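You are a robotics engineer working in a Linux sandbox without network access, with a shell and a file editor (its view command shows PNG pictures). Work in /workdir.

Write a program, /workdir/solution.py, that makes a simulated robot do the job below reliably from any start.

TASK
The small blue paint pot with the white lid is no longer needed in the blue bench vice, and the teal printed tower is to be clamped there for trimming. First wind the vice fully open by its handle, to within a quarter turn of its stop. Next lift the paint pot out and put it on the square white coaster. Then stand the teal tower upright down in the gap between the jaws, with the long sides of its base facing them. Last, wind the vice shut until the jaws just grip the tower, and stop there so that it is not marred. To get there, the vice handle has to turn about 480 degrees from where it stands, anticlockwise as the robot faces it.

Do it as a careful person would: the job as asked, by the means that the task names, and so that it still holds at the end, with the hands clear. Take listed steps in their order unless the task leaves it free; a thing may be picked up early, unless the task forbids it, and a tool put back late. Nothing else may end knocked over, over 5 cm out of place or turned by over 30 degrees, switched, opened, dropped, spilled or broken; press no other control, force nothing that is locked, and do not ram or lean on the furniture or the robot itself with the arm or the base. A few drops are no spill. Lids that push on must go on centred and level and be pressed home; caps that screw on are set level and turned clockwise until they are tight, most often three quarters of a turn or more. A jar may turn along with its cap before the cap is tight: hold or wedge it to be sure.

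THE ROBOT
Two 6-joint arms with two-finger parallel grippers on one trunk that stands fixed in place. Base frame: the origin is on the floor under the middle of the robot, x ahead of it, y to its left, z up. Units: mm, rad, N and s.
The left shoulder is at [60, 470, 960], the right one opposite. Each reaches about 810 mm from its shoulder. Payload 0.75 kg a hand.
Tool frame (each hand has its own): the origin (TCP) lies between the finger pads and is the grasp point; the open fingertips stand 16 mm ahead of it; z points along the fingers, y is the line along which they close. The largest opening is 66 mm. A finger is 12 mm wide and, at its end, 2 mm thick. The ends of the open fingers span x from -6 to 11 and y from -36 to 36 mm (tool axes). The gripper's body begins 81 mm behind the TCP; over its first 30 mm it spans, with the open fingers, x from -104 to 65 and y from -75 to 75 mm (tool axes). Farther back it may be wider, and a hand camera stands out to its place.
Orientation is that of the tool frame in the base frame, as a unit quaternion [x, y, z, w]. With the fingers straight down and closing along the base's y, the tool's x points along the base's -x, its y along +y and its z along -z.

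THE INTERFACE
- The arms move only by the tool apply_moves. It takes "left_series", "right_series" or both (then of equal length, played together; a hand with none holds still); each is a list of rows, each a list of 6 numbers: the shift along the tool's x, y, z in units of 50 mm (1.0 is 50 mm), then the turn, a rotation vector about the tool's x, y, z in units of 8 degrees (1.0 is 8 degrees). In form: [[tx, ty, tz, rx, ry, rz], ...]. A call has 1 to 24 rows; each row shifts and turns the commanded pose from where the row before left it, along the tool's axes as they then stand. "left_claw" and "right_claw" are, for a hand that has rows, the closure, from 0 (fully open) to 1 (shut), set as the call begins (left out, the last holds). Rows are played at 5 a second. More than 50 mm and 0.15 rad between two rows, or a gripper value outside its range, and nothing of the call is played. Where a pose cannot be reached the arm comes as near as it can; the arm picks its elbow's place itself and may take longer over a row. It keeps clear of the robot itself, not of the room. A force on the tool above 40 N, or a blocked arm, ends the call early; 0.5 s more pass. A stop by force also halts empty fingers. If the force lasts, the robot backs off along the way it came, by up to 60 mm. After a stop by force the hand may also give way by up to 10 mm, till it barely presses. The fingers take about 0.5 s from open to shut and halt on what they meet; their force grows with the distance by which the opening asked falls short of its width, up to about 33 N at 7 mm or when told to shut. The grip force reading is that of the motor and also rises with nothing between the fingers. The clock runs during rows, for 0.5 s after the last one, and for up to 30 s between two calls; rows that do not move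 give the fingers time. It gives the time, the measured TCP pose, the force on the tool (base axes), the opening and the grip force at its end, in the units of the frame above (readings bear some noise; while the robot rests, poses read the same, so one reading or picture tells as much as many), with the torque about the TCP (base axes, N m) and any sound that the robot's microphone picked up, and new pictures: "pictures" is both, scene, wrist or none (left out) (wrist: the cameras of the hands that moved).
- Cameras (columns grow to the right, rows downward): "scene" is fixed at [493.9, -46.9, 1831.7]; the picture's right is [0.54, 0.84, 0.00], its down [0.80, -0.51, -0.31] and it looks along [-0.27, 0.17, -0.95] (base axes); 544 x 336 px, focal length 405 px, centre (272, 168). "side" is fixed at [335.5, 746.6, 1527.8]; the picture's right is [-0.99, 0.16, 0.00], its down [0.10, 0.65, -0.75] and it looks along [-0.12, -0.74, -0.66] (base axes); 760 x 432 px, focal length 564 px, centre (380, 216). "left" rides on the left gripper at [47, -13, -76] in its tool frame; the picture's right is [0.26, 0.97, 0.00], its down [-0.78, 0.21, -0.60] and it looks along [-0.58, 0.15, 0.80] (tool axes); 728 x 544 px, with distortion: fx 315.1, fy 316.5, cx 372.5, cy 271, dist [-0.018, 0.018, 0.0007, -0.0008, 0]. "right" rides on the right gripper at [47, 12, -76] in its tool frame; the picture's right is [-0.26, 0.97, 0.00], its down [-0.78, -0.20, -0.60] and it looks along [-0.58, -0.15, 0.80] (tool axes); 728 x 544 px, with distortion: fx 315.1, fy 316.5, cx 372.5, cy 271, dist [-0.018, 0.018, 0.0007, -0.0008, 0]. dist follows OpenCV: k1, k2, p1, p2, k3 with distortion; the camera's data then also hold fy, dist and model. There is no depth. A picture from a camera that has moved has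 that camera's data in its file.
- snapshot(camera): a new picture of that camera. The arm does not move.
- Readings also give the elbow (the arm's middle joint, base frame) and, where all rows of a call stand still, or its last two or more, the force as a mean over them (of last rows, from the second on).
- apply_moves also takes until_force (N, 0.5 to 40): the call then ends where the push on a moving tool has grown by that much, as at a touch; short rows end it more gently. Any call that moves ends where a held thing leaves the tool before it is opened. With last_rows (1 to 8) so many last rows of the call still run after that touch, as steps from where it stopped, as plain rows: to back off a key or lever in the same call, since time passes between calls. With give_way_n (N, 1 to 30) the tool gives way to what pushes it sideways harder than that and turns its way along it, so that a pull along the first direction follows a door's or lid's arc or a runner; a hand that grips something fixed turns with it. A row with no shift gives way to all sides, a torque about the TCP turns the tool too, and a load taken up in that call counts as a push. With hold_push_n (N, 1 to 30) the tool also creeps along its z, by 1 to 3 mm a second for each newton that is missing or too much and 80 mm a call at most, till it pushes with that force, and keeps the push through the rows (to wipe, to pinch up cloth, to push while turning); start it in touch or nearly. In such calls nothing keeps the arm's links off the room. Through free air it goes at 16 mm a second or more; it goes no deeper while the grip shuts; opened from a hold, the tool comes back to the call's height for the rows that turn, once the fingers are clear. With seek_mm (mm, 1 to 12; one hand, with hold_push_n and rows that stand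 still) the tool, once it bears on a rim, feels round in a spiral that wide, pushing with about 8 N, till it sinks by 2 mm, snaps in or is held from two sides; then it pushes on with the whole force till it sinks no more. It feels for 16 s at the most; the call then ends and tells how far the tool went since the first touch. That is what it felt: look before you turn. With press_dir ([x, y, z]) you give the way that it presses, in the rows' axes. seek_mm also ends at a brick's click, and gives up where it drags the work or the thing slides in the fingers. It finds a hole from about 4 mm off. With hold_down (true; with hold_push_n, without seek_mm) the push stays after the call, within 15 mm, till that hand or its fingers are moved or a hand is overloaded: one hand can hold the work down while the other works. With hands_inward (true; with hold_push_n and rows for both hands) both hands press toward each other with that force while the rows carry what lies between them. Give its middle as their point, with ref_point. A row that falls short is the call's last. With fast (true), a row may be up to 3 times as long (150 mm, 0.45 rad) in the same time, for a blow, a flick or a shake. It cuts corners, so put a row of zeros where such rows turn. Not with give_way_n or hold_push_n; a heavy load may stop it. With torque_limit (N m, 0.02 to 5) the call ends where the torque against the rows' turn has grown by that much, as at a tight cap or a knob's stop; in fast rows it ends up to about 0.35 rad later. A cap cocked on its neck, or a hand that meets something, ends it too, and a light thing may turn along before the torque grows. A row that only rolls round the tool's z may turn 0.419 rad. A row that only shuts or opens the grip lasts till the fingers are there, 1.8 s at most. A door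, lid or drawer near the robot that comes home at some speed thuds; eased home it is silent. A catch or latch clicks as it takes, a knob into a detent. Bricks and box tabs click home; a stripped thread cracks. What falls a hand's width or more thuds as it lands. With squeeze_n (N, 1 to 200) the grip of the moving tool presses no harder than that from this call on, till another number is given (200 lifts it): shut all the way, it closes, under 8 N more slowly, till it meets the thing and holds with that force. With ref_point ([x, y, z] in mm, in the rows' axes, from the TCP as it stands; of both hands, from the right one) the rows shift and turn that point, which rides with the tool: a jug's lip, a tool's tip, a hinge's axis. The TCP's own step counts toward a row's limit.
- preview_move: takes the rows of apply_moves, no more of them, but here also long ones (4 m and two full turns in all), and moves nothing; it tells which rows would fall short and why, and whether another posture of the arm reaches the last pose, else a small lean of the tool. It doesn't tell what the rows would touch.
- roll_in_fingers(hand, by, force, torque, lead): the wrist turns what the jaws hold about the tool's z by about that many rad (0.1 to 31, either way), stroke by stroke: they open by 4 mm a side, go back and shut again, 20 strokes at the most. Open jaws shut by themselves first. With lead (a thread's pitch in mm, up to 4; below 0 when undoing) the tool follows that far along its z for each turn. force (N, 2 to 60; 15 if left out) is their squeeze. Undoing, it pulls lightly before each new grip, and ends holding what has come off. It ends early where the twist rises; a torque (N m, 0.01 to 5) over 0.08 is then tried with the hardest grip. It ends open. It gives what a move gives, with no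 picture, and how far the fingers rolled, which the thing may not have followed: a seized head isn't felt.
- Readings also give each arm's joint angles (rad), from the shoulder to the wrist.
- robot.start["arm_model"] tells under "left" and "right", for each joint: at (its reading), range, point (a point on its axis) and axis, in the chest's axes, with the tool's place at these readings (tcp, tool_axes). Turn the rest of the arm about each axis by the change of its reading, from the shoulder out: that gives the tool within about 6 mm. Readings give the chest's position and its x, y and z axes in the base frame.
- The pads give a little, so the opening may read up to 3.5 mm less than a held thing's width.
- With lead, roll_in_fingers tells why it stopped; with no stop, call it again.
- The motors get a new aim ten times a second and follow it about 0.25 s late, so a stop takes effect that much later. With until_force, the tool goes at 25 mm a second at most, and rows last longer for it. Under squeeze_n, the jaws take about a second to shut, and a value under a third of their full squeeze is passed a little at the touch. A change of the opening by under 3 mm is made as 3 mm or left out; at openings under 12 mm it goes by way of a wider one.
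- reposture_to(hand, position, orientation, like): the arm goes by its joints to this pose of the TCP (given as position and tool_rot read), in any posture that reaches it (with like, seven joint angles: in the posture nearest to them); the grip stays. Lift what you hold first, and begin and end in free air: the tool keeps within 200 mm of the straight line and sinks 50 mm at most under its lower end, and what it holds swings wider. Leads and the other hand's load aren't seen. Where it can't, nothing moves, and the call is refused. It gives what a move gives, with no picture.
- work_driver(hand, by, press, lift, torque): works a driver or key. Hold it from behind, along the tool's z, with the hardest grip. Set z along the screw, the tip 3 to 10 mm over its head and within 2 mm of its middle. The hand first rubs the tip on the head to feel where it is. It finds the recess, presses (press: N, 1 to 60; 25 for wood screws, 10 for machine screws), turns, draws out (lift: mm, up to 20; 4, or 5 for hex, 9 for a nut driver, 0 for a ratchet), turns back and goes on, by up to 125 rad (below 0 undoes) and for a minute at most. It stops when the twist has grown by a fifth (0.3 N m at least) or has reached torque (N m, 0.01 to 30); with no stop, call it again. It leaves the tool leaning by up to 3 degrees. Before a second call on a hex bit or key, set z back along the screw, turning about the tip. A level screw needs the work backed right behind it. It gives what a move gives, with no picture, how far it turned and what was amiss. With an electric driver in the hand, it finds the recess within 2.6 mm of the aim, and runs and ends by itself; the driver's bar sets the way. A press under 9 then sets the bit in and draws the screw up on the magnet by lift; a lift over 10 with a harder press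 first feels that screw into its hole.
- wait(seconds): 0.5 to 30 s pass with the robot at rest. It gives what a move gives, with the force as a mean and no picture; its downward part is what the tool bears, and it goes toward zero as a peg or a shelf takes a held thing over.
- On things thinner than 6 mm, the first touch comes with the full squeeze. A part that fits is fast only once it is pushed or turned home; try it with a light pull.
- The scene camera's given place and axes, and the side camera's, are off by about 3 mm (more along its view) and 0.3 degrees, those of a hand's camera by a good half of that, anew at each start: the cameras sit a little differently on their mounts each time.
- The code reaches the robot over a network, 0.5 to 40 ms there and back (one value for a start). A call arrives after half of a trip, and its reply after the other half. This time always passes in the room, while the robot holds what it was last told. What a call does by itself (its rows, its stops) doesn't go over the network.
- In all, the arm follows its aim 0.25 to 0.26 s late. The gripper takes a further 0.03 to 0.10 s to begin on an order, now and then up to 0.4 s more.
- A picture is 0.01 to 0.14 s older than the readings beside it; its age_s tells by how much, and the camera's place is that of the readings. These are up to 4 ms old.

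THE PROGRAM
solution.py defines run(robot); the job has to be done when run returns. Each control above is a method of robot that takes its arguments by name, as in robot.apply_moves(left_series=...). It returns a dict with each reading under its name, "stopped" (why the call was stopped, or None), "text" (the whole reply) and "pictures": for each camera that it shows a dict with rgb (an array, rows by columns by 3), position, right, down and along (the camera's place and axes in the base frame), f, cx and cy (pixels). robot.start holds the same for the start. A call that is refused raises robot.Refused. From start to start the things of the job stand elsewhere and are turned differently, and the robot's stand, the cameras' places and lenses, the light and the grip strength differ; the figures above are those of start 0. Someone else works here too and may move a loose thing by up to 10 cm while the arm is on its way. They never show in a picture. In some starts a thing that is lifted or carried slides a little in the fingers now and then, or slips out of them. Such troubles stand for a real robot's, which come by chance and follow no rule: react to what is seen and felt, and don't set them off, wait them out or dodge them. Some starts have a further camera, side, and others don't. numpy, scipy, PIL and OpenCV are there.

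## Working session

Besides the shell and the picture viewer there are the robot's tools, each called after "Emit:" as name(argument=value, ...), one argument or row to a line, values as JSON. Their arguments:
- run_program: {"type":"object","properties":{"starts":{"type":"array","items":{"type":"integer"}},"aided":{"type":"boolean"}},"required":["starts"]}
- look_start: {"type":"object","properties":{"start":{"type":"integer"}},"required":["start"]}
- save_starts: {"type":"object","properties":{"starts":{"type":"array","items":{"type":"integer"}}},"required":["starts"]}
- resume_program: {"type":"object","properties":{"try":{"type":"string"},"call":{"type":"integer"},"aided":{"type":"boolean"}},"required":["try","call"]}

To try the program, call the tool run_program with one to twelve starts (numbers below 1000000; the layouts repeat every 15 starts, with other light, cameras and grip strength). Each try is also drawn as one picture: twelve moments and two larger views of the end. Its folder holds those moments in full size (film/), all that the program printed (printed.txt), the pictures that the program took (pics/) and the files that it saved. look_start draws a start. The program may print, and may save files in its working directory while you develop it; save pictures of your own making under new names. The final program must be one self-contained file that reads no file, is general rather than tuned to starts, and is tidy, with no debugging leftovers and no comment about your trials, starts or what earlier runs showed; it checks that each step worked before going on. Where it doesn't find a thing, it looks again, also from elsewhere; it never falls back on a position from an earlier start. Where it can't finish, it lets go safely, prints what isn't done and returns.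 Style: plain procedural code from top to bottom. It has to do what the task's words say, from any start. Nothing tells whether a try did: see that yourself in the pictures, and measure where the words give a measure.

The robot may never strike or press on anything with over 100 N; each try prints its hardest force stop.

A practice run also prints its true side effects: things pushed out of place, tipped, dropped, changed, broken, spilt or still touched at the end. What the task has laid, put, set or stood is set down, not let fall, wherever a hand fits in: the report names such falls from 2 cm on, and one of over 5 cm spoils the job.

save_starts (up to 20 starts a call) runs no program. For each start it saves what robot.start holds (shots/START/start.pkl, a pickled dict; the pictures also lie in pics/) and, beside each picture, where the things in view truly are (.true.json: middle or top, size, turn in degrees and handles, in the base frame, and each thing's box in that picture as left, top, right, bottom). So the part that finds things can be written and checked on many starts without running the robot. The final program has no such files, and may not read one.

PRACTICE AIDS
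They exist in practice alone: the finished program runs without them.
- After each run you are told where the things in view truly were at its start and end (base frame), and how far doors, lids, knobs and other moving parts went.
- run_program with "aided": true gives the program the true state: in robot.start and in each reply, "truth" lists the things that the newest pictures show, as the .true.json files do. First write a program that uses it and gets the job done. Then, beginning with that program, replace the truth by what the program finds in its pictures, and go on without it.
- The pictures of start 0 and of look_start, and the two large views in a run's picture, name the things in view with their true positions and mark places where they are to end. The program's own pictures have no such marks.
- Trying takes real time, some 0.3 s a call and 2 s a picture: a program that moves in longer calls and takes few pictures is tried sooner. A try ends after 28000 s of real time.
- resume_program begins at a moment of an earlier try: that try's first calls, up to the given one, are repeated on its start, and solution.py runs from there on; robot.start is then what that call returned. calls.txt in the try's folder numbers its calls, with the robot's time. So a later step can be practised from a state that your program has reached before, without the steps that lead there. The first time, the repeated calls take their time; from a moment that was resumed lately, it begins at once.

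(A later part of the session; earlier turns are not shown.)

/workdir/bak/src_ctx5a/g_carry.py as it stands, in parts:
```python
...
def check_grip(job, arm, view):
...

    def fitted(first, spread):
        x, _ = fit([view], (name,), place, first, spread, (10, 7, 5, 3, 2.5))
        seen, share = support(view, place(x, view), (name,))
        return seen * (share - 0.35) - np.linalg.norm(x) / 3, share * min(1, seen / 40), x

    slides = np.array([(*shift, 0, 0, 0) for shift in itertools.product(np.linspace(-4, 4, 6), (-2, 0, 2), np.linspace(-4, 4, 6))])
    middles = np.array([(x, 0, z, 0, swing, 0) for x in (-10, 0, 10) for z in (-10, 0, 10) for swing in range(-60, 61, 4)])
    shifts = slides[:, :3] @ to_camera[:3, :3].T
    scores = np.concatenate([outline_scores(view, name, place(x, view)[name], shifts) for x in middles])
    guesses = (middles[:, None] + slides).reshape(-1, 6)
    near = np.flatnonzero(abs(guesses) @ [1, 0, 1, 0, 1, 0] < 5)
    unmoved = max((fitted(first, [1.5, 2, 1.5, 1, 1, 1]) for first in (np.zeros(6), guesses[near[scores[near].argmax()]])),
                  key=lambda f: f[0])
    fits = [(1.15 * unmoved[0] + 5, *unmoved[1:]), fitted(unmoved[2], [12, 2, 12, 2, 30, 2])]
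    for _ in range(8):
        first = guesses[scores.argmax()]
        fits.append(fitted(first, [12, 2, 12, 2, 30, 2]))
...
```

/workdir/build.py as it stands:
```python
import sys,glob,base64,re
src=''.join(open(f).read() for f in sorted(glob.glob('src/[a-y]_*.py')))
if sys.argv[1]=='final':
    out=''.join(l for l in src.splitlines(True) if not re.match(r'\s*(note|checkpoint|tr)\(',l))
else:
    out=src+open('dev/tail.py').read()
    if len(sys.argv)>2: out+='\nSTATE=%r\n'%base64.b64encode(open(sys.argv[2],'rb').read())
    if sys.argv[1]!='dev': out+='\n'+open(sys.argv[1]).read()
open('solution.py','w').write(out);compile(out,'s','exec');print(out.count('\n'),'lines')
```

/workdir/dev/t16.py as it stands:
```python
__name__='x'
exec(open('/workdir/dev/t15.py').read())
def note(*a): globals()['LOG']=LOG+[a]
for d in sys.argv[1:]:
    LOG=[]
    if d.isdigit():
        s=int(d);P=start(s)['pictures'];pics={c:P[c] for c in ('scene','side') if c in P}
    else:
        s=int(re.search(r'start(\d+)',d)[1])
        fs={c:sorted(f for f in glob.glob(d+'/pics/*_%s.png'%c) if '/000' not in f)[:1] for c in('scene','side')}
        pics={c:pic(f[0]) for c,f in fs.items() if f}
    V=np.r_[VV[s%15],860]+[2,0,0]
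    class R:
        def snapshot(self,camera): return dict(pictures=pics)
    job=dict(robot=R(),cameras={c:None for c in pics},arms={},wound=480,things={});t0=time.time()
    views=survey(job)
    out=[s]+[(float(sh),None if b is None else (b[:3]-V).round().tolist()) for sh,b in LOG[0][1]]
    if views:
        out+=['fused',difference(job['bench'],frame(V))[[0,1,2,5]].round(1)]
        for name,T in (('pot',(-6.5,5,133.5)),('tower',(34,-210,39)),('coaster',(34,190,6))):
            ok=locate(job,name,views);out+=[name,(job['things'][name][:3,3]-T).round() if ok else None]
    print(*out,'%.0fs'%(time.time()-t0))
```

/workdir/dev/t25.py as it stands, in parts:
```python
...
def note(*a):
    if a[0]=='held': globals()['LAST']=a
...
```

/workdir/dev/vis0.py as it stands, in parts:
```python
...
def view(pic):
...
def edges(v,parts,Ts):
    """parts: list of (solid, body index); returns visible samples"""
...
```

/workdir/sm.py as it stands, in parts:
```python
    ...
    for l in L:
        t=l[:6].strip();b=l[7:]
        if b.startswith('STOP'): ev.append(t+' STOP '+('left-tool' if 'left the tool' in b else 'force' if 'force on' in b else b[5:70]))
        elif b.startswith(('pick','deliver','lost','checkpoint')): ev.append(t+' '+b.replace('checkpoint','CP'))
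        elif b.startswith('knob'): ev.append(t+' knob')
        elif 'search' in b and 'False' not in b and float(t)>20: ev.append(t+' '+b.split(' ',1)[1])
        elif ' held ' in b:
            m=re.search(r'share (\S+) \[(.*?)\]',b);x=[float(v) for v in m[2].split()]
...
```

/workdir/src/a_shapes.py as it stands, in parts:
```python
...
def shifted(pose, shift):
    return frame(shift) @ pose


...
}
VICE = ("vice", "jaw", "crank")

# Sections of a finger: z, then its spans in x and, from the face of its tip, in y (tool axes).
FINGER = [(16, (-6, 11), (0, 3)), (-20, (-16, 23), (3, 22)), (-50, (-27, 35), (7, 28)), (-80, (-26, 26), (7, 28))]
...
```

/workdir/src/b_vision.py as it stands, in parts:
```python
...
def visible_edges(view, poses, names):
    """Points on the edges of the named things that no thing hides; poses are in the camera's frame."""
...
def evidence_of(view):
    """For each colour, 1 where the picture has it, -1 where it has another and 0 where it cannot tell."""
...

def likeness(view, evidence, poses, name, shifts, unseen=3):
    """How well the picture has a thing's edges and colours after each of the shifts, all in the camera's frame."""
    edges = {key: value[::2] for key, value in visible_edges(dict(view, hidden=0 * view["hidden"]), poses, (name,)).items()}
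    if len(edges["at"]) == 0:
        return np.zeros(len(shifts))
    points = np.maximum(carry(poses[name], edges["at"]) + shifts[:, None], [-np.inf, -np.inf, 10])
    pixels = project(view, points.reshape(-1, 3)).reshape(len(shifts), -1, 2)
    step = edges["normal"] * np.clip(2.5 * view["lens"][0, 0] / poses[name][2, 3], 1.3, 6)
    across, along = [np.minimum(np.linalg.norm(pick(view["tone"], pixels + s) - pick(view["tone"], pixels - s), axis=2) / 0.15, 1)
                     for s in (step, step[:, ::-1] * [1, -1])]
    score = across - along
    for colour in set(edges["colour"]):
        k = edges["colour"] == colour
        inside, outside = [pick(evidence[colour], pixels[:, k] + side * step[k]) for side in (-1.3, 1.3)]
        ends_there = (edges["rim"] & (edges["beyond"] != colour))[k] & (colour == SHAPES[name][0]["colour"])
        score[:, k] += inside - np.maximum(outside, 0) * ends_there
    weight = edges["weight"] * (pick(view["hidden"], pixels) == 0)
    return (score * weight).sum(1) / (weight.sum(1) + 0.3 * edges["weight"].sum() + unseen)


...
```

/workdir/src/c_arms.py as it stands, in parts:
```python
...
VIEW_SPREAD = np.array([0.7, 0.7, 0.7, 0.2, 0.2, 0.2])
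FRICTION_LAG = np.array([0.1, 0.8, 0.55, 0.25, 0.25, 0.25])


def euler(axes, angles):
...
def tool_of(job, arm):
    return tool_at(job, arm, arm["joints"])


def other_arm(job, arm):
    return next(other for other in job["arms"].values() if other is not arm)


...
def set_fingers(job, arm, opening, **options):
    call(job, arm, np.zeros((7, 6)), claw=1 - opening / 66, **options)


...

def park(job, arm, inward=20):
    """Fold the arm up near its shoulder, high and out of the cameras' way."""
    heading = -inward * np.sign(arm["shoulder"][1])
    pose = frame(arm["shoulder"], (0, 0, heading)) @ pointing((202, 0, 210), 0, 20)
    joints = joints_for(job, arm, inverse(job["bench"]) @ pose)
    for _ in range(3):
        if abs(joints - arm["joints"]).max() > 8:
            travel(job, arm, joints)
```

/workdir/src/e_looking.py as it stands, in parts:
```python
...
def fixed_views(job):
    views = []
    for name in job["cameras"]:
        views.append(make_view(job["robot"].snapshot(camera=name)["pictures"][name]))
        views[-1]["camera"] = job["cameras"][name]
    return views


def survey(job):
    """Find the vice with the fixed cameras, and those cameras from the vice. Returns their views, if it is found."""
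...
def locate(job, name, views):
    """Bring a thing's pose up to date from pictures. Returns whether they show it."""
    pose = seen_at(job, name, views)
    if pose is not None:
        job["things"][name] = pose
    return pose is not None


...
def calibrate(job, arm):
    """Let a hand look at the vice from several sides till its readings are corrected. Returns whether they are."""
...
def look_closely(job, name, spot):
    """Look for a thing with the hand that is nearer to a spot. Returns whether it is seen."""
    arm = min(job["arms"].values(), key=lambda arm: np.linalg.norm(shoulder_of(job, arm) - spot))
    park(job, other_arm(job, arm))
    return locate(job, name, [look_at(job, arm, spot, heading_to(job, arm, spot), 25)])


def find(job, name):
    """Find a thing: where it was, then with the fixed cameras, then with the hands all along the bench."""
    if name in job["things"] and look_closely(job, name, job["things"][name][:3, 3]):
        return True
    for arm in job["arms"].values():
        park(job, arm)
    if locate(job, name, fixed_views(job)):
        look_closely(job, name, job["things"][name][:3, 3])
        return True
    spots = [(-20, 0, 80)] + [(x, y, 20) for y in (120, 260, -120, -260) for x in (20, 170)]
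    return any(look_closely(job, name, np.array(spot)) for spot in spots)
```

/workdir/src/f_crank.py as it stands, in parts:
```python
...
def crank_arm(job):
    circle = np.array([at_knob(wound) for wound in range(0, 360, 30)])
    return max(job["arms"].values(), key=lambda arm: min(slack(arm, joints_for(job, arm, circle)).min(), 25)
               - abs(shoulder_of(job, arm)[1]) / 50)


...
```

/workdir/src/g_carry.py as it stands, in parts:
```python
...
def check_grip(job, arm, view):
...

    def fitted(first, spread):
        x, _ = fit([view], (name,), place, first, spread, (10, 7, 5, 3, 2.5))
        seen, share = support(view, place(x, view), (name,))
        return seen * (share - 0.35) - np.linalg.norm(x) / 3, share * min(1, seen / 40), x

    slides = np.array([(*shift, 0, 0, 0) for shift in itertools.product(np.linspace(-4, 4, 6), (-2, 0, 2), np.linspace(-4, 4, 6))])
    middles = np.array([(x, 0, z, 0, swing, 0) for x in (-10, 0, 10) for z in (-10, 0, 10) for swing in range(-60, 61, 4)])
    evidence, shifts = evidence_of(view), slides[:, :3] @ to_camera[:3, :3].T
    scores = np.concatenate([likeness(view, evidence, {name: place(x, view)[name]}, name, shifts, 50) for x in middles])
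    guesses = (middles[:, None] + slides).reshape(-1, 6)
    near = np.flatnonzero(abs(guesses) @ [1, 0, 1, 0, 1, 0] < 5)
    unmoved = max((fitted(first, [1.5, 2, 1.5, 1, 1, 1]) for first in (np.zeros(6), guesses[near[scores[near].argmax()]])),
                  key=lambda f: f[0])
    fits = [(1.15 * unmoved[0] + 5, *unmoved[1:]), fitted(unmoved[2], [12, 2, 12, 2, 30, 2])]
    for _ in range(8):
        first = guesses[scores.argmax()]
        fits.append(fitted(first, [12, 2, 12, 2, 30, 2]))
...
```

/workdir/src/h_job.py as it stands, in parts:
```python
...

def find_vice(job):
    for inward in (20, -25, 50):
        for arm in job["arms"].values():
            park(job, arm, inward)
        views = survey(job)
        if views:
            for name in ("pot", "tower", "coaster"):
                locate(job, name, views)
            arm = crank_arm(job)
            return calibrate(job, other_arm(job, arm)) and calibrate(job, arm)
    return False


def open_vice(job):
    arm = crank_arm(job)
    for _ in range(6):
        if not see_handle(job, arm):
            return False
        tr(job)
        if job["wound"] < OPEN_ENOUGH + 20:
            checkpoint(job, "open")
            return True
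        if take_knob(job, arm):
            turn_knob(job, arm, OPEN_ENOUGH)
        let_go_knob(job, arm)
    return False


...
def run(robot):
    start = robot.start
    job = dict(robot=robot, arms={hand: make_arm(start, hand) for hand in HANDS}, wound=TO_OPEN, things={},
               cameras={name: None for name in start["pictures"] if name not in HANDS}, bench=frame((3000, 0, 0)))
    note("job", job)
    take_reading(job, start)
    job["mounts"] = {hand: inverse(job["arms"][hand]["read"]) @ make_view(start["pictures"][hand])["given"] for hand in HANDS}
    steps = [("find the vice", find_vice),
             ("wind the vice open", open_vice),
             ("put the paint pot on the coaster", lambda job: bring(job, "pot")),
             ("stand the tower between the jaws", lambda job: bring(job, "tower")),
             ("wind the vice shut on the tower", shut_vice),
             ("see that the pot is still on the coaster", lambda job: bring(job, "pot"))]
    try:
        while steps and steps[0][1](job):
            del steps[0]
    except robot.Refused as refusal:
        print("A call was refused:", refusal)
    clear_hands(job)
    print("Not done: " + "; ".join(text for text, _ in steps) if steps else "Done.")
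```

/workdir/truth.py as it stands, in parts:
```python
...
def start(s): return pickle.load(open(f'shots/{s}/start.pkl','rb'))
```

```bash
cd /workdir && export OMP_NUM_THREADS=1 OPENBLAS_NUM_THREADS=1; sed -i 's/poses\[name\]\[2, 3\], 1.3, 6)/poses[name][2, 3], 1.3, 4)/' src/b_vision.py; python3 dev/t25.py | head -1; sed -i 's/value\[::2\] for key, value in visible_edges(dict(view, hidden/value[::1] for key, value in visible_edges(dict(view, hidden/; s/name, shifts, 50)/name, shifts, 100)/' src/b_vision.py src/g_carry.py;  python3 dev/t25.py
```

```text
Counter({('pot', 'good'): 136, ('tower', 'good'): 95, ('tower', 'wrong'): 14, ('pot', 'wrong'): 6, ('tower', 'unseen'): 5, ('pot', 'unseen'): 4})
Counter({('pot', 'good'): 136, ('tower', 'good'): 94, ('tower', 'wrong'): 13, ('tower', 'unseen'): 7, ('pot', 'wrong'): 6, ('pot', 'unseen'): 4})
runs/017_start21/held041.pkl [  7.   0.  -6.   0. -14.   0.] [-6. -0. -1.  0.  7.  0.]
runs/017_start21/held067.pkl [-2.  0. -3.  0. 26.  0.] [-0. -1. -5.  0. -2. -1.]
runs/017_start21/held067.pkl [-8.  0. -9.  0. 17.  0.] [-0. -1. -5.  0. -2. -1.]
runs/017_start21/held069.pkl [  8.   0.   1.   0. -26.   0.] [-0. -1. -0.  0.  6.  1.]
runs/017_start4/held023.pkl [ 0.  0. -9.  0. 28.  0.] [-4. -0.  6.  0. -6. -1.]
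runs/017_start7/held049.pkl [-4.  0.  3.  0. 10.  0.] [  0.  -0.  -2.   0. -10.  -0.]
runs/019_start21/held061.pkl [-7.  0.  3.  0. -7.  0.] [-1. -2. -5.  1. -2.  0.]
runs/019_start21/held061.pkl [ 2.  0.  3.  0. 11.  0.] [-1. -2. -5.  1. -2.  0.]
runs/019_start23/held052.pkl [ -1.   0.  -6.   0. -20.   0.] [  1.   0.  -3.   0. -10.   0.]
runs/019_start29/held032.pkl [ -0.   0.  -4.   0. -15.   0.] [ 5. -0. -4.  0. -5. -0.]
runs/019_start29/held055.pkl [-2.  0.  3.  0. 27.  0.] [ -1.   0.   2.  -0. -13.   0.]
runs/019_start29/held055.pkl [-8.  0.  5.  0. 20.  0.] [  2.   0.  -2.  -0. -12.   0.]
```

View /workdir/v/m.png

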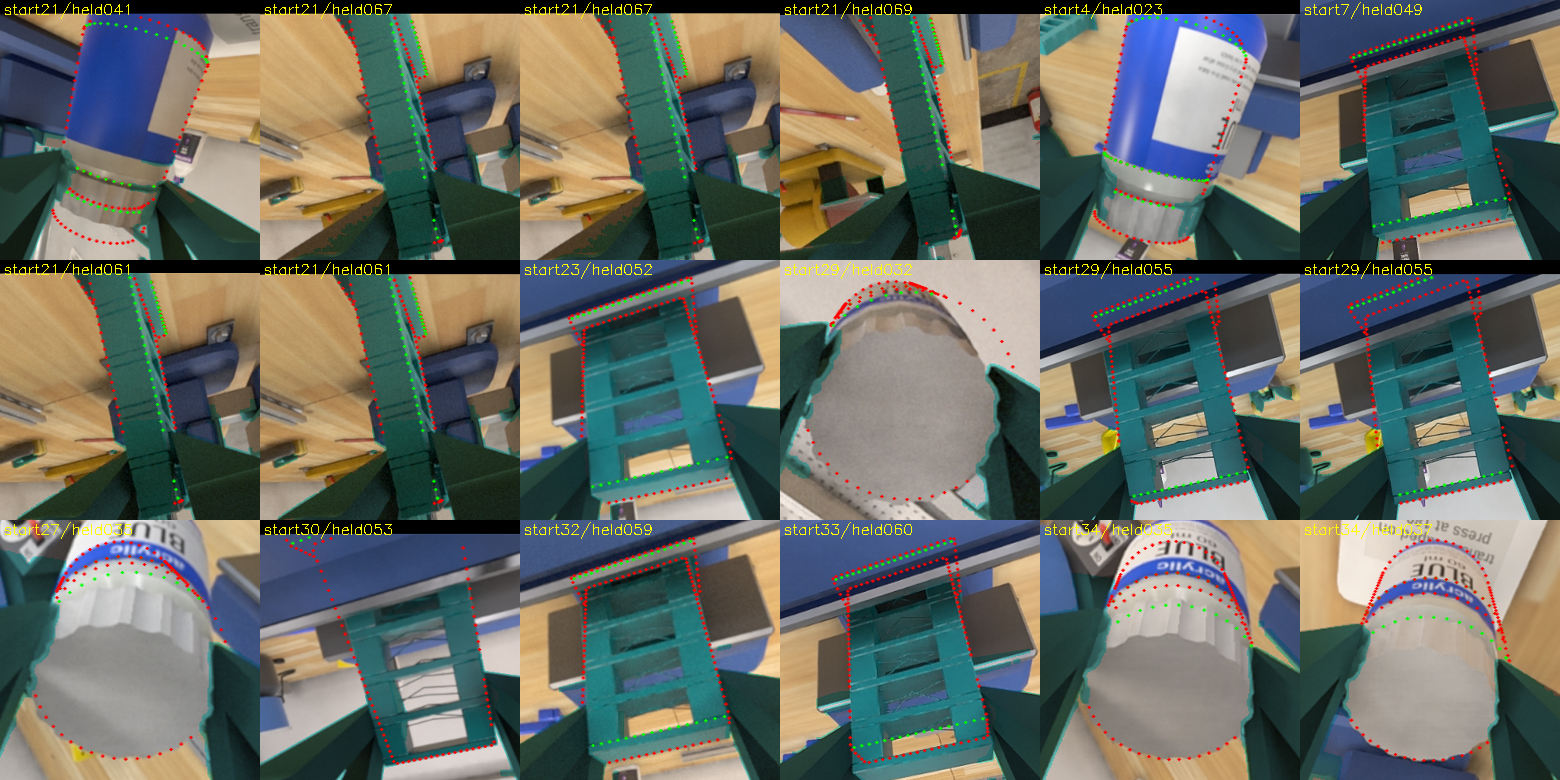

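```bash
cd /workdir && export OMP_NUM_THREADS=1 OPENBLAS_NUM_THREADS=1; python3 - <<'E'
p='src/b_vision.py';s=open(p).read()
s=s.replace('for colour in set(edges["colour"]):','for colour in set(edges["colour"]) & set(evidence):')
s=s.replace('''    edges = {key: value[::1] for key, value in visible_edges(dict(view, hidden=0 * view["hidden"]), poses, (name,)).items()}
''','''    edges = visible_edges(dict(view, hidden=0 * view["hidden"]), poses, (name,))
''').replace("unseen=3","unseen=6")
open(p,'w').write(s)
p='src/g_carry.py';s=open(p).read()
s=s.replace('''    evidence, shifts = evidence_of(view), slides[:, :3] @ to_camera[:3, :3].T
''','''    shifts = slides[:, :3] @ to_camera[:3, :3].T
''').replace("likeness(view, evidence, {name","likeness(view, {}, {name")
open(p,'w').write(s)
E
python3 dev/t25.py | head -1; for n in tower coaster pot; do python3 dev/t24.py $n search 3 | head -1; done; python3 dev/t16.py 100 101 102 103 104 105 106 107 108 109 110 111 112 113 114 runs/020* | cut -d' ' -f1,10- | sed 's/.*fused/fused/'
```

```text
Counter({('pot', 'good'): 146, ('tower', 'good'): 106, ('tower', 'wrong'): 7, ('tower', 'unseen'): 1})
tower search {'absent': 74, 'good': 58, 'bad': 1, 'false': 2, 'rough': 1} time mean 0.7 max 1.7 err [2.05 0.2 ]
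coaster search {'absent': 65, 'good': 82, 'miss': 2} time mean 0.3 max 0.8 err [1.35 0.2 ]
pot search {'good': 51, 'absent': 68, 'miss': 5, 'rough': 1, 'false': 1} time mean 1.4 max 7.3 err [1.28 0.87]
fused [ 3.5 -2.3 -1.6 -0.2] pot [0. 1. 1.] tower None coaster [-1. -0. -0.] 12s
fused [-0.6 -0.5 -0.9 -0. ] pot [ 1. -1. -1.] tower [1. 0. 0.] coaster [-0. -0.  1.] 14s
fused [ 4.8 -0.8  4.7 -0.1] pot [ 0.  0. -0.] tower [ 1.  1. -1.] coaster [-0.  0. -0.] 11s
fused [-4.3  5.1 -2.  -0.4] pot [ 1. -1.  0.] tower [ 2.  1. -0.] coaster [-2.  0. -0.] 11s
fused [0.5 2.3 0.2 0.2] pot [1. 0. 1.] tower [ 1. -0. -0.] coaster [1. 1. 1.] 11s
fused [-2.7  0.7 -0.9 -0. ] pot [ 1. -0. -0.] tower [ 0. -0. -0.] coaster [-0.  1. -1.] 10s
fused [-4.8 -0.8 -4.3 -0.1] pot [ 1. -0.  1.] tower [ 1. -1. -0.] coaster [-1.  1.  0.] 10s
fused [-2.6  4.3 -7.4 -0.2] pot [ 0. -0.  1.] tower [ 1. -1. -1.] coaster [-0.  2.  0.] 10s
fused [-4.9 -7.2 -1.1 -0.1] pot [1. 1. 1.] tower [ 1. -1.  0.] coaster [-0.  1. -1.] 11s
fused [-0.1 -2.3 -5.5 -0.2] pot [1. 0. 1.] tower [ 1. -1. -1.] coaster [-0.  1.  1.] 11s
fused [-0.2 -0.4  1.  -0.1] pot [ 0. -1. -0.] tower [ 1. -1. -0.] coaster [0. 0. 0.] 13s
fused [5.8 1.2 2.9 0.1] pot [ 1. -0. -0.] tower [-0.  0. -0.] coaster [2. 0. 0.] 10s
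fused [-2.5  0.2 -1.3 -0.6] pot [ 1. -1. -1.] tower [ 2.  2. -0.] coaster [-1.  1.  1.] 12s
fused [ 0.1  2.7  3.5 -0. ] pot [ 1. -0. -1.] tower [-0.  1. -0.] coaster [ 1. -0. -1.] 11s
fused [-1.   1.1 -3.   0.2] pot [ 2.  3. -2.] tower None coaster [ 1.  1. -0.] 11s
fused [ 1.2 -1.9  1.2  0.5] pot [ 1. -1. -0.] tower [-1. -1. -1.] coaster [ 1. -0.  1.] 11s
fused [-2.7 -2.  -0.8 -0.6] pot [ 1. -1.  0.] tower [ 2.  0. -0.] coaster [-1.  1. -1.] 13s
fused [-0.1  0.5  4.5 -0.3] pot [ 1.  0. -1.] tower [1. 1. 0.] coaster [ 0. -0. -1.] 11s
fused [-2.9  1.3 -1.7  0. ] pot [ 1. -0.  0.] tower [ 0. -0. -0.] coaster [1. 0. 0.] 10s
fused [ 1.   0.6 -4.   0.3] pot [ 0. -1.  0.] tower [-1. -1. -0.] coaster [1. 1. 0.] 11s
fused [-1.7  0.1 -4.2  0.1] pot [ 1. -0. -1.] tower None coaster [ 0.  2. -0.] 9s
fused [-0.4  0.4 -3.9  0.4] pot [1. 0. 0.] tower [-0. -0. -0.] coaster [ 2.  1. -0.] 9s
fused [-2.7  4.9 -1.5 -0.4] pot [ 1. -0.  0.] tower [ 1. -1. -1.] coaster [-1. -0.  1.] 14s
```

```bash
cd /workdir && python3 - <<'E'
p='src/e_looking.py';s=open(p).read()
s=s[:s.index('def find(job')]+'''def find(job, name):
    """Find a thing: where it was, then with the fixed cameras, then with the hands all along the bench."""
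    def confirmed():
        return name in job["things"] and look_closely(job, name, job["things"][name][:3, 3])

    if confirmed():
        return True
    for inward in PARKED:
        for arm in job["arms"].values():
            park(job, arm, inward)
        if locate(job, name, fixed_views(job)) and confirmed():
            return True
    spots = [(-20, 0, 80)] + [(x, y, 20) for y in (120, 260, -120, -260) for x in (20, 170)]
    if any(look_closely(job, name, np.array(spot)) and confirmed() for spot in spots):
        return True
    return locate(job, name, fixed_views(job))
'''
open(p,'w').write(s)
p='src/c_arms.py';s=open(p).read()
s=s.replace("def park(job, arm, inward=20):","def park(job, arm, inward=PARKED[0]):")
s=s.replace("FRICTION_LAG = np.array([0.1, 0.8, 0.55, 0.25, 0.25, 0.25])\n","FRICTION_LAG = np.array([0.1, 0.8, 0.55, 0.25, 0.25, 0.25])\nPARKED = (20, -25, 50)      # inward headings of a folded arm; each hides another part of the bench\n")
open(p,'w').write(s)
p='src/h_job.py';s=open(p).read()
s=s[:s.index('def find_vice')]+'''def find_vice(job):
    for inward in PARKED:
        for arm in job["arms"].values():
            park(job, arm, inward)
        views = survey(job)
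        if views:
            for name in LOOSE:
                locate(job, name, views)
            arm = crank_arm(job)
            return calibrate(job, other_arm(job, arm)) and calibrate(job, arm)
    return False


def find_things(job):
    return all(name in job["things"] or find(job, name) for name in LOOSE)


'''+s[s.index('def open_vice'):]
s=s.replace('''             ("wind the vice open"''','''             ("find the pot, the tower and the coaster", find_things),
             ("wind the vice open"''')
open(p,'w').write(s)
p='src/a_shapes.py';s=open(p).read()
s=s.replace('VICE = ("vice", "jaw", "crank")\n','VICE = ("vice", "jaw", "crank")\nLOOSE = ("pot", "tower", "coaster")\n')
open(p,'w').write(s)
E
cat > dev/x8.py <<'E'
# recovery test: let go of a thing once, at a chosen moment; fake a moved thing by shifting the belief
import zlib
PLAN=dict(done=set())
_run=run
def run(robot):
    r=np.random.RandomState(zlib.crc32(repr(robot.start['left_position']+robot.start['right_position']).encode()))
    PLAN.update(drop=DROP or r.choice(['pot','tower']),when=r.choice(['lift','way','way','above']),share=r.uniform(.2,.8),fake=r.choice(['tower','coaster']),
                shift=np.r_[r.uniform(-1,1,2)*70,0])
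    print(PLAN);_run(robot)
DROP=None
def _drop(job,arm):
    PLAN['done'].add('drop');note('DROPPING',arm['held'],tool_of(job,arm)[:3,3])
    set_fingers(job,arm,60);set_fingers(job,arm,0)
_travel=travel
def travel(job,arm,joints):
    if arm['held']==PLAN['drop'] and 'drop' not in PLAN['done']:
        if PLAN['when']=='way':
            j=arm['joints']+PLAN['share']*(joints-arm['joints']);j[1]-=6;_travel(job,arm,j)
        if PLAN['when']=='above': _travel(job,arm,joints)
        _drop(job,arm);return False
    return _travel(job,arm,joints)
_move=move
def move(job,name):
    f=PLAN['fake']
    if 'fake' not in PLAN['done'] and (name=='pot')==(f=='coaster'):
        PLAN['done'].add('fake');job['things'][f]=shifted(job['things'][f],PLAN['shift']);note('FAKE',f,PLAN['shift'])
    _move(job,name)
E
python3 - <<'E'
s=open('/workdir/sm.py').read()
s=s.replace("('pick','deliver','lost','checkpoint')","('pick','deliver','lost','checkpoint','DROP','FAKE','search')").replace("        elif 'search' in b and 'False' not in b and float(t)>20: ev.append(t+' '+b.split(' ',1)[1])\n","")
s=s.replace("ev.append(t+' '+b.replace('checkpoint','CP'))","(b.startswith('search') and float(t)<25) or ev.append(t+' '+re.sub(r'\\[ ','[',re.sub(r' +',' ',re.sub(r'(\\d)\\.\\d*',r'\\1',b))).replace('checkpoint','CP'))")
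s=s.replace("t=l[:6].strip();","t=l[:4].strip();")
open('/workdir/sm.py','w').write(s)
E
python3 build.py dev/x8.py
```

```text
1601 lines
```

Emit:
run_program(
  starts=[37,38,39,40,41,42],
  aided=true,
)

```text
start 37: the program ran to its end; ended at 329 s after 90 calls; force stops 0; side effects: settled paint was dropped, not set down; picture: runs/021_start37/film.png
truly, at the start (base frame, mm): vice handle middle [218.0, 27.0, 907.0], turned to 480.0 degrees (shut 0.0, open 2400.0); settled paint pot middle [340.0, 25.0, 994.0], turned -179.0 degrees; blank coaster middle [380.0, 210.0, 863.0], turned 180.0 degrees; stringy test tower middle [380.0, -190.0, 899.0], turned -90.0 degrees; bench vice jaw gap top [325.0, 20.0, 928.0], turned -90.0 degrees; vice jaw middle [319.0, 20.0, 928.0], slid to 8.0 (shut 0.0, open 40.0); pencil middle [540.0, 240.0, 864.0], turned -50.0 degrees; rough wood offcut middle [380.0, 450.0, 877.0], turned 180.0 degrees; extrusion offcut middle [550.0, -50.0, 870.0], turned 180.0 degrees; tarnished brass gear middle [350.0, -380.0, 867.0], turned 180.0 degrees; polishing tumbler power switch middle [498.0, -335.0, 910.0], turned to -0.0 degrees (shut 0.0, open 44.0); wall hook middle [558.0, -180.0, 868.0], turned -106.0 degrees; drill bench second drawer middle [442.0, 332.0, 746.0], slid to 0.0 (shut 0.0, open 340.0); polishing tumbler timer dial middle [505.0, -388.0, 911.0], turned to 0.0 degrees (shut 0.0, open 120.0)
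truly, at the end (base frame, mm): vice handle middle [210.0, 8.0, 913.0], turned to 24.1 degrees (shut 0.0, open 2400.0); settled paint pot middle [336.0, 136.0, 879.0], turned -103.0 degrees; blank coaster middle [381.0, 212.0, 863.0], turned 178.0 degrees; stringy test tower middle [380.0, -190.0, 899.0], turned -90.0 degrees; bench vice jaw gap top [325.0, 20.0, 928.0], turned -90.0 degrees; tarnished brass gear middle [350.0, -380.0, 867.0], turned 180.0 degrees; rough wood offcut middle [380.0, 450.0, 877.0], turned 180.0 degrees; sanding block middle [340.0, -560.0, 875.0], turned 180.0 degrees; polishing tumbler timer dial middle [505.0, -388.0, 911.0], turned to 0.0 degrees (shut 0.0, open 120.0); polishing tumbler power switch middle [498.0, -335.0, 910.0], turned to -0.0 degrees (shut 0.0, open 44.0); polishing tumbler start button middle [509.0, -509.0, 907.0], slid to -0.0 (shut 0.0, open 4.0); unpainted vase middle [380.0, -680.0, 925.0], turned 180.0 degrees; polishing tumbler lid middle [636.0, -420.0, 1006.0], turned to -0.0 degrees (shut 0.0, open 100.0)
truly, parts that move: vice handle turns from 0 (shut) to 2400 (open) degrees: 480 at the start, 24.1 to 480 on the way, 24.1 at the end; vice jaw slides from 0 (shut) to 40 (open) mm: 8 at the start, 0.4 to 8 on the way, 0.4 at the end; polishing tumbler power switch turns from 0 (shut) to 44 (open) degrees: -0 at the start, -0 to -0 on the way, -0 at the end; drill bench second drawer slides from 0 (shut) to 340 (open) mm: 0 at the start, 0 to 0 on the way, 0 at the end; polishing tumbler timer dial turns from 0 (shut) to 120 (open) degrees: 0 at the start, 0 to 0 on the way, 0 at the end; polishing tumbler start button slides from 0 (shut) to 4 (open) mm: -0 at the start, -0 to -0 on the way, -0 at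 the end; polishing tumbler lid turns from 0 (shut) to 100 (open) degrees: -0 at the start, -0 to -0 on the way, -0 at the end; drill bench third drawer slides from 0 (shut) to 340 (open) mm: 0 at the start, 0 to 0 on the way, 0 at the end
{'done': set(), 'drop': np.str_('pot'), 'when': np.str_('way'), 'share': 0.5955357273528578, 'fake': np.str_('tower'), 'shift': array([ 21.1, -17.1,   0. ])}
Not done: put the paint pot on the coaster; stand the tower between the jaws; wind the vice shut on the tower; see that the pot is still on the coaster

start 38: the program ran to its end; ended at 394 s after 205 calls; force stops 0; side effects: none; picture: runs/021_start38/film.png
truly, at the start (base frame, mm): vice handle middle [218.0, 27.0, 907.0], turned to 480.0 degrees (shut 0.0, open 2400.0); settled paint pot middle [340.0, 25.0, 994.0], turned -179.0 degrees; blank coaster middle [380.0, 210.0, 863.0], turned -180.0 degrees; stringy test tower middle [380.0, -190.0, 899.0], turned -90.0 degrees; bench vice jaw gap top [325.0, 20.0, 928.0], turned -90.0 degrees; vice jaw middle [319.0, 20.0, 928.0], slid to 8.0 (shut 0.0, open 40.0); extrusion offcut middle [550.0, -50.0, 870.0], turned -180.0 degrees; tarnished brass gear middle [350.0, -380.0, 867.0], turned -180.0 degrees; polishing tumbler power switch middle [498.0, -335.0, 910.0], turned to -0.0 degrees (shut 0.0, open 44.0); wall hook middle [559.0, -180.0, 868.0], turned -106.0 degrees; pencil middle [540.0, 240.0, 864.0], turned -50.0 degrees; polishing tumbler timer dial middle [505.0, -388.0, 911.0], turned to 0.0 degrees (shut 0.0, open 120.0); rough wood offcut middle [380.0, 450.0, 877.0], turned -180.0 degrees
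truly, at the end (base frame, mm): vice handle middle [238.0, 21.0, 931.0], turned to 1705.7 degrees (shut 0.0, open 2400.0); settled paint pot middle [379.0, 210.0, 897.0], turned -176.0 degrees; blank coaster middle [380.0, 210.0, 863.0], turned 180.0 degrees; stringy test tower middle [339.0, 20.0, 967.0], turned -90.0 degrees; bench vice jaw gap top [325.0, 20.0, 928.0], turned -90.0 degrees; tarnished brass gear middle [350.0, -380.0, 867.0], turned -180.0 degrees; rough wood offcut middle [380.0, 450.0, 877.0], turned -180.0 degrees; sanding block middle [340.0, -560.0, 875.0], turned -180.0 degrees; polishing tumbler timer dial middle [505.0, -388.0, 911.0], turned to 0.0 degrees (shut 0.0, open 120.0); polishing tumbler power switch middle [498.0, -335.0, 910.0], turned to -0.0 degrees (shut 0.0, open 44.0); polishing tumbler start button middle [509.0, -509.0, 907.0], slid to -0.0 (shut 0.0, open 4.0); unpainted vase middle [380.0, -680.0, 925.0], turned -180.0 degrees; polishing tumbler lid middle [636.0, -420.0, 1006.0], turned to -0.0 degrees (shut 0.0, open 100.0); marked wood block middle [350.0, 710.0, 874.0], turned -84.0 degrees; pencil middle [540.0, 240.0, 864.0], turned -50.0 degrees
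truly, parts that move: vice handle turns from 0 (shut) to 2400 (open) degrees: 480 at the start, 29.7 to 1705.7 on the way, 1705.7 at the end; vice jaw slides from 0 (shut) to 40 (open) mm: 8 at the start, 0.5 to 28.4 on the way, 28.4 at the end; polishing tumbler power switch turns from 0 (shut) to 44 (open) degrees: -0 at the start, -0 to -0 on the way, -0 at the end; polishing tumbler timer dial turns from 0 (shut) to 120 (open) degrees: 0 at the start, 0 to 0 on the way, 0 at the end; polishing tumbler start button slides from 0 (shut) to 4 (open) mm: -0 at the start, -0 to -0 on the way, -0 at the end; polishing tumbler lid turns from 0 (shut) to 100 (open) degrees: -0 at the start, -0 to -0 on the way, -0 at the end; drill bench third drawer slides from 0 (shut) to 340 (open) mm: 0 at the start, 0 to 0 on the way, 0 at the end; drill bench second drawer slides from 0 (shut) to 340 (open) mm: 0 at the start, 0 to 0 on the way, 0 at the end
{'done': set(), 'drop': np.str_('tower'), 'when': np.str_('way'), 'share': 0.5176339453062054, 'fake': np.str_('tower'), 'shift': array([  2.3, -22.9,   0. ])}
Done.

start 39: the program ran to its end; ended at 487 s after 233 calls; force stops 0; side effects: settled paint was dropped, not set down; picture: runs/021_start39/film.png
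truly, at the start (base frame, mm): vice handle middle [268.0, 76.0, 907.0], turned to 480.0 degrees (shut 0.0, open 2400.0); settled paint pot middle [390.0, 75.0, 994.0], turned -179.0 degrees; blank coaster middle [430.0, 260.0, 863.0], turned 180.0 degrees; stringy test tower middle [430.0, -140.0, 899.0], turned -90.0 degrees; bench vice jaw gap top [375.0, 70.0, 928.0], turned -90.0 degrees; vice jaw middle [369.0, 70.0, 928.0], slid to 8.0 (shut 0.0, open 40.0); rough wood offcut middle [430.0, 500.0, 877.0], turned 180.0 degrees; pencil middle [590.0, 290.0, 864.0], turned -50.0 degrees; tarnished brass gear middle [400.0, -330.0, 867.0], turned 180.0 degrees; extrusion offcut middle [600.0, 0.0, 870.0], turned 180.0 degrees; polishing tumbler power switch middle [548.0, -285.0, 910.0], turned to -0.0 degrees (shut 0.0, open 44.0); wall hook middle [609.0, -130.0, 868.0], turned -106.0 degrees; drill bench second drawer middle [492.0, 382.0, 746.0], slid to 0.0 (shut 0.0, open 340.0); polishing tumbler timer dial middle [555.0, -338.0, 911.0], turned to 0.0 degrees (shut 0.0, open 120.0)
truly, at the end (base frame, mm): vice handle middle [288.0, 71.0, 931.0], turned to 1705.7 degrees (shut 0.0, open 2400.0); settled paint pot middle [431.0, 261.0, 897.0], turned -64.0 degrees; blank coaster middle [430.0, 260.0, 863.0], turned 180.0 degrees; stringy test tower middle [389.0, 69.0, 967.0], turned -90.0 degrees; bench vice jaw gap top [375.0, 70.0, 928.0], turned -90.0 degrees; sanding block middle [390.0, -510.0, 875.0], turned 180.0 degrees; tarnished brass gear middle [400.0, -330.0, 867.0], turned 180.0 degrees; rough wood offcut middle [430.0, 500.0, 877.0], turned 180.0 degrees; unpainted vase middle [430.0, -630.0, 925.0], turned 180.0 degrees; polishing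 tumbler timer dial middle [555.0, -338.0, 911.0], turned to 0.0 degrees (shut 0.0, open 120.0); polishing tumbler start button middle [559.0, -459.0, 907.0], slid to -0.0 (shut 0.0, open 4.0); polishing tumbler power switch middle [548.0, -285.0, 910.0], turned to -0.0 degrees (shut 0.0, open 44.0); vice jaw middle [389.0, 70.0, 928.0], slid to 28.4 (shut 0.0, open 40.0)
truly, parts that move: vice handle turns from 0 (shut) to 2400 (open) degrees: 480 at the start, 26.6 to 1705.7 on the way, 1705.7 at the end; vice jaw slides from 0 (shut) to 40 (open) mm: 8 at the start, 0.4 to 28.4 on the way, 28.4 at the end; polishing tumbler power switch turns from 0 (shut) to 44 (open) degrees: -0 at the start, -0 to -0 on the way, -0 at the end; drill bench second drawer slides from 0 (shut) to 340 (open) mm: 0 at the start, 0 to 0 on the way, 0 at the end; polishing tumbler timer dial turns from 0 (shut) to 120 (open) degrees: 0 at the start, 0 to 0 on the way, 0 at the end; polishing tumbler start button slides from 0 (shut) to 4 (open) mm: -0 at the start, -0 to -0 on the way, -0 at the end; drill bench third drawer slides from 0 (shut) to 340 (open) mm: 0 at the start, 0 to 0 on the way, 0 at the end; sanding disc turns from 0 (shut) to 360 (open) degrees: -0 at the start, -0 to -0 on the way, -0 at the end
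{'done': set(), 'drop': np.str_('pot'), 'when': np.str_('way'), 'share': 0.7694992188033118, 'fake': np.str_('coaster'), 'shift': array([ 3. , 14.4,  0. ])}
Done.

start 40: the program ran to its end; ended at 502 s after 236 calls; force stops 0; side effects: none; picture: runs/021_start40/film.png
truly, at the start (base frame, mm): vice handle middle [268.0, 27.0, 907.0], turned to 480.0 degrees (shut 0.0, open 2400.0); settled paint pot middle [390.0, 25.0, 994.0], turned -179.0 degrees; blank coaster middle [430.0, 210.0, 863.0], turned -180.0 degrees; stringy test tower middle [430.0, -190.0, 899.0], turned -90.0 degrees; vice jaw middle [369.0, 20.0, 928.0], slid to 8.0 (shut 0.0, open 40.0); tarnished brass gear middle [400.0, -380.0, 867.0], turned -180.0 degrees; extrusion offcut middle [600.0, -50.0, 870.0], turned -180.0 degrees; polishing tumbler power switch middle [548.0, -335.0, 910.0], turned to -0.0 degrees (shut 0.0, open 44.0); wall hook middle [609.0, -180.0, 868.0], turned -106.0 degrees; pencil middle [590.0, 240.0, 864.0], turned -50.0 degrees
truly, at the end (base frame, mm): vice handle middle [288.0, 21.0, 931.0], turned to 1705.7 degrees (shut 0.0, open 2400.0); settled paint pot middle [429.0, 208.0, 897.0], turned -116.0 degrees; blank coaster middle [430.0, 210.0, 863.0], turned -180.0 degrees; stringy test tower middle [389.0, 21.0, 967.0], turned -90.0 degrees; bench vice jaw gap top [375.0, 20.0, 928.0], turned -90.0 degrees; tarnished brass gear middle [400.0, -380.0, 867.0], turned -180.0 degrees; rough wood offcut middle [430.0, 450.0, 877.0], turned -180.0 degrees; sanding block middle [390.0, -560.0, 875.0], turned -180.0 degrees; polishing tumbler timer dial middle [555.0, -388.0, 911.0], turned to 0.0 degrees (shut 0.0, open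 120.0); polishing tumbler power switch middle [548.0, -335.0, 910.0], turned to -0.0 degrees (shut 0.0, open 44.0); unpainted vase middle [430.0, -680.0, 925.0], turned -180.0 degrees; polishing tumbler start button middle [559.0, -509.0, 907.0], slid to -0.0 (shut 0.0, open 4.0)
truly, parts that move: vice handle turns from 0 (shut) to 2400 (open) degrees: 480 at the start, 21.9 to 1705.7 on the way, 1705.7 at the end; vice jaw slides from 0 (shut) to 40 (open) mm: 8 at the start, 0.4 to 28.4 on the way, 28.4 at the end; polishing tumbler power switch turns from 0 (shut) to 44 (open) degrees: -0 at the start, -0 to -0 on the way, -0 at the end; polishing tumbler timer dial turns from 0 (shut) to 120 (open) degrees: 0 at the start, 0 to 0 on the way, 0 at the end; polishing tumbler start button slides from 0 (shut) to 4 (open) mm: -0 at the start, -0 to -0 on the way, -0 at the end; drill bench third drawer slides from 0 (shut) to 340 (open) mm: 0 at the start, 0 to 0 on the way, 0 at the end; drill bench second drawer slides from 0 (shut) to 340 (open) mm: 0 at the start, 0 to 0 on the way, 0 at the end; sanding disc turns from 0 (shut) to 360 (open) degrees: -0 at the start, -0 to -0 on the way, -0 at the end
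{'done': set(), 'drop': np.str_('pot'), 'when': np.str_('way'), 'share': 0.7778655645315546, 'fake': np.str_('tower'), 'shift': array([-8.2, 64.9,  0. ])}
Done.

start 41: the program ran to its end; ended at 504 s after 245 calls; force stops 0; side effects: none; picture: runs/021_start41/film.png
truly, at the start (base frame, mm): vice handle middle [218.0, 77.0, 907.0], turned to 480.0 degrees (shut 0.0, open 2400.0); settled paint pot middle [340.0, 75.0, 994.0], turned -179.0 degrees; blank coaster middle [380.0, 260.0, 863.0], turned 180.0 degrees; stringy test tower middle [380.0, -140.0, 899.0], turned -90.0 degrees; bench vice jaw gap top [325.0, 70.0, 928.0], turned -90.0 degrees; vice jaw middle [319.0, 70.0, 928.0], slid to 8.0 (shut 0.0, open 40.0); pencil middle [540.0, 290.0, 864.0], turned -50.0 degrees; tarnished brass gear middle [350.0, -330.0, 867.0], turned 180.0 degrees; extrusion offcut middle [550.0, 0.0, 870.0], turned 180.0 degrees; wall hook middle [559.0, -130.0, 868.0], turned -106.0 degrees; rough wood offcut middle [380.0, 500.0, 877.0], turned 180.0 degrees
truly, at the end (base frame, mm): vice handle middle [238.0, 71.0, 931.0], turned to 1706.0 degrees (shut 0.0, open 2400.0); settled paint pot middle [376.0, 290.0, 897.0], turned 172.0 degrees; blank coaster middle [377.0, 289.0, 863.0], turned 162.0 degrees; stringy test tower middle [339.0, 72.0, 967.0], turned -90.0 degrees; bench vice jaw gap top [325.0, 70.0, 928.0], turned -90.0 degrees; sanding block middle [340.0, -510.0, 875.0], turned 180.0 degrees; tarnished brass gear middle [350.0, -330.0, 867.0], turned 180.0 degrees; rough wood offcut middle [380.0, 500.0, 877.0], turned 180.0 degrees; unpainted vase middle [380.0, -630.0, 925.0], turned 180.0 degrees; polishing tumbler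 timer dial middle [505.0, -338.0, 911.0], turned to 0.0 degrees (shut 0.0, open 120.0); polishing tumbler start button middle [509.0, -459.0, 907.0], slid to -0.0 (shut 0.0, open 4.0); polishing tumbler power switch middle [498.0, -285.0, 910.0], turned to -0.0 degrees (shut 0.0, open 44.0); polishing tumbler lid middle [636.0, -370.0, 1006.0], turned to -0.0 degrees (shut 0.0, open 100.0); vice jaw middle [339.0, 70.0, 928.0], slid to 28.4 (shut 0.0, open 40.0); pencil middle [540.0, 290.0, 864.0], turned -50.0 degrees; duct tape middle [540.0, -580.0, 884.0], turned 180.0 degrees
truly, parts that move: vice handle turns from 0 (shut) to 2400 (open) degrees: 480 at the start, 29.7 to 1706 on the way, 1706 at the end; vice jaw slides from 0 (shut) to 40 (open) mm: 8 at the start, 0.5 to 28.4 on the way, 28.4 at the end; polishing tumbler lid turns from 0 (shut) to 100 (open) degrees: -0 at the start, -0 to -0 on the way, -0 at the end; polishing tumbler timer dial turns from 0 (shut) to 120 (open) degrees: 0 at the start, 0 to 0 on the way, 0 at the end; polishing tumbler power switch turns from 0 (shut) to 44 (open) degrees: -0 at the start, -0 to -0 on the way, -0 at the end; drill bench third drawer slides from 0 (shut) to 340 (open) mm: 0 at the start, 0 to 0 on the way, 0 at the end; polishing tumbler start button slides from 0 (shut) to 4 (open) mm: -0 at the start, -0 to -0 on the way, -0 at the end; drill bench second drawer slides from 0 (shut) to 340 (open) mm: 0 at the start, 0 to 0 on the way, 0 at the end
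{'done': set(), 'drop': np.str_('pot'), 'when': np.str_('way'), 'share': 0.2797975389228654, 'fake': np.str_('tower'), 'shift': array([-28.5,  35.9,   0. ])}
Done.

start 42: the program ran to its end; ended at 501 s after 250 calls; force stops 0; side effects: none; picture: runs/021_start42/film.png
truly, at the start (base frame, mm): vice handle middle [368.0, 27.0, 907.0], turned to 480.0 degrees (shut 0.0, open 2400.0); settled paint pot middle [490.0, 25.0, 994.0], turned -179.0 degrees; blank coaster middle [530.0, 210.0, 863.0], turned -180.0 degrees; stringy test tower middle [530.0, -190.0, 899.0], turned -90.0 degrees; bench vice jaw gap top [475.0, 20.0, 928.0], turned -90.0 degrees; vice jaw middle [469.0, 20.0, 928.0], slid to 8.0 (shut 0.0, open 40.0); rough wood offcut middle [530.0, 450.0, 877.0], turned -180.0 degrees; tarnished brass gear middle [500.0, -380.0, 867.0], turned -180.0 degrees
truly, at the end (base frame, mm): vice handle middle [388.0, 21.0, 931.0], turned to 1706.0 degrees (shut 0.0, open 2400.0); settled paint pot middle [530.0, 211.0, 897.0], turned -149.0 degrees; blank coaster middle [530.0, 210.0, 863.0], turned -180.0 degrees; stringy test tower middle [489.0, 19.0, 967.0], turned 90.0 degrees; bench vice jaw gap top [475.0, 20.0, 928.0], turned -90.0 degrees; tarnished brass gear middle [500.0, -380.0, 867.0], turned -180.0 degrees; rough wood offcut middle [530.0, 450.0, 877.0], turned -180.0 degrees; sanding block middle [490.0, -560.0, 875.0], turned -180.0 degrees
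truly, parts that move: vice handle turns from 0 (shut) to 2400 (open) degrees: 480 at the start, 28.8 to 1706 on the way, 1706 at the end; vice jaw slides from 0 (shut) to 40 (open) mm: 8 at the start, 0.5 to 28.4 on the way, 28.4 at the end; polishing tumbler power switch turns from 0 (shut) to 44 (open) degrees: -0 at the start, -0 to -0 on the way, -0 at the end; polishing tumbler timer dial turns from 0 (shut) to 120 (open) degrees: 0 at the start, 0 to 0 on the way, 0 at the end; drill bench third drawer slides from 0 (shut) to 340 (open) mm: 0 at the start, 0 to 0 on the way, 0 at the end; drill bench second drawer slides from 0 (shut) to 340 (open) mm: 0 at the start, 0 to 0 on the way, 0 at the end; sanding disc turns from 0 (shut) to 360 (open) degrees: -0 at the start, -0 to -0 on the way, -0 at the end; disc sander power switch turns from 0 (shut) to 44 (open) degrees: -0 at the start, -0 to -0 on the way, -0 at the end
{'done': set(), 'drop': np.str_('tower'), 'when': np.str_('way'), 'share': 0.374288130541204, 'fake': np.str_('coaster'), 'shift': array([-3.2, 29.3,  0. ])}
Done.
```

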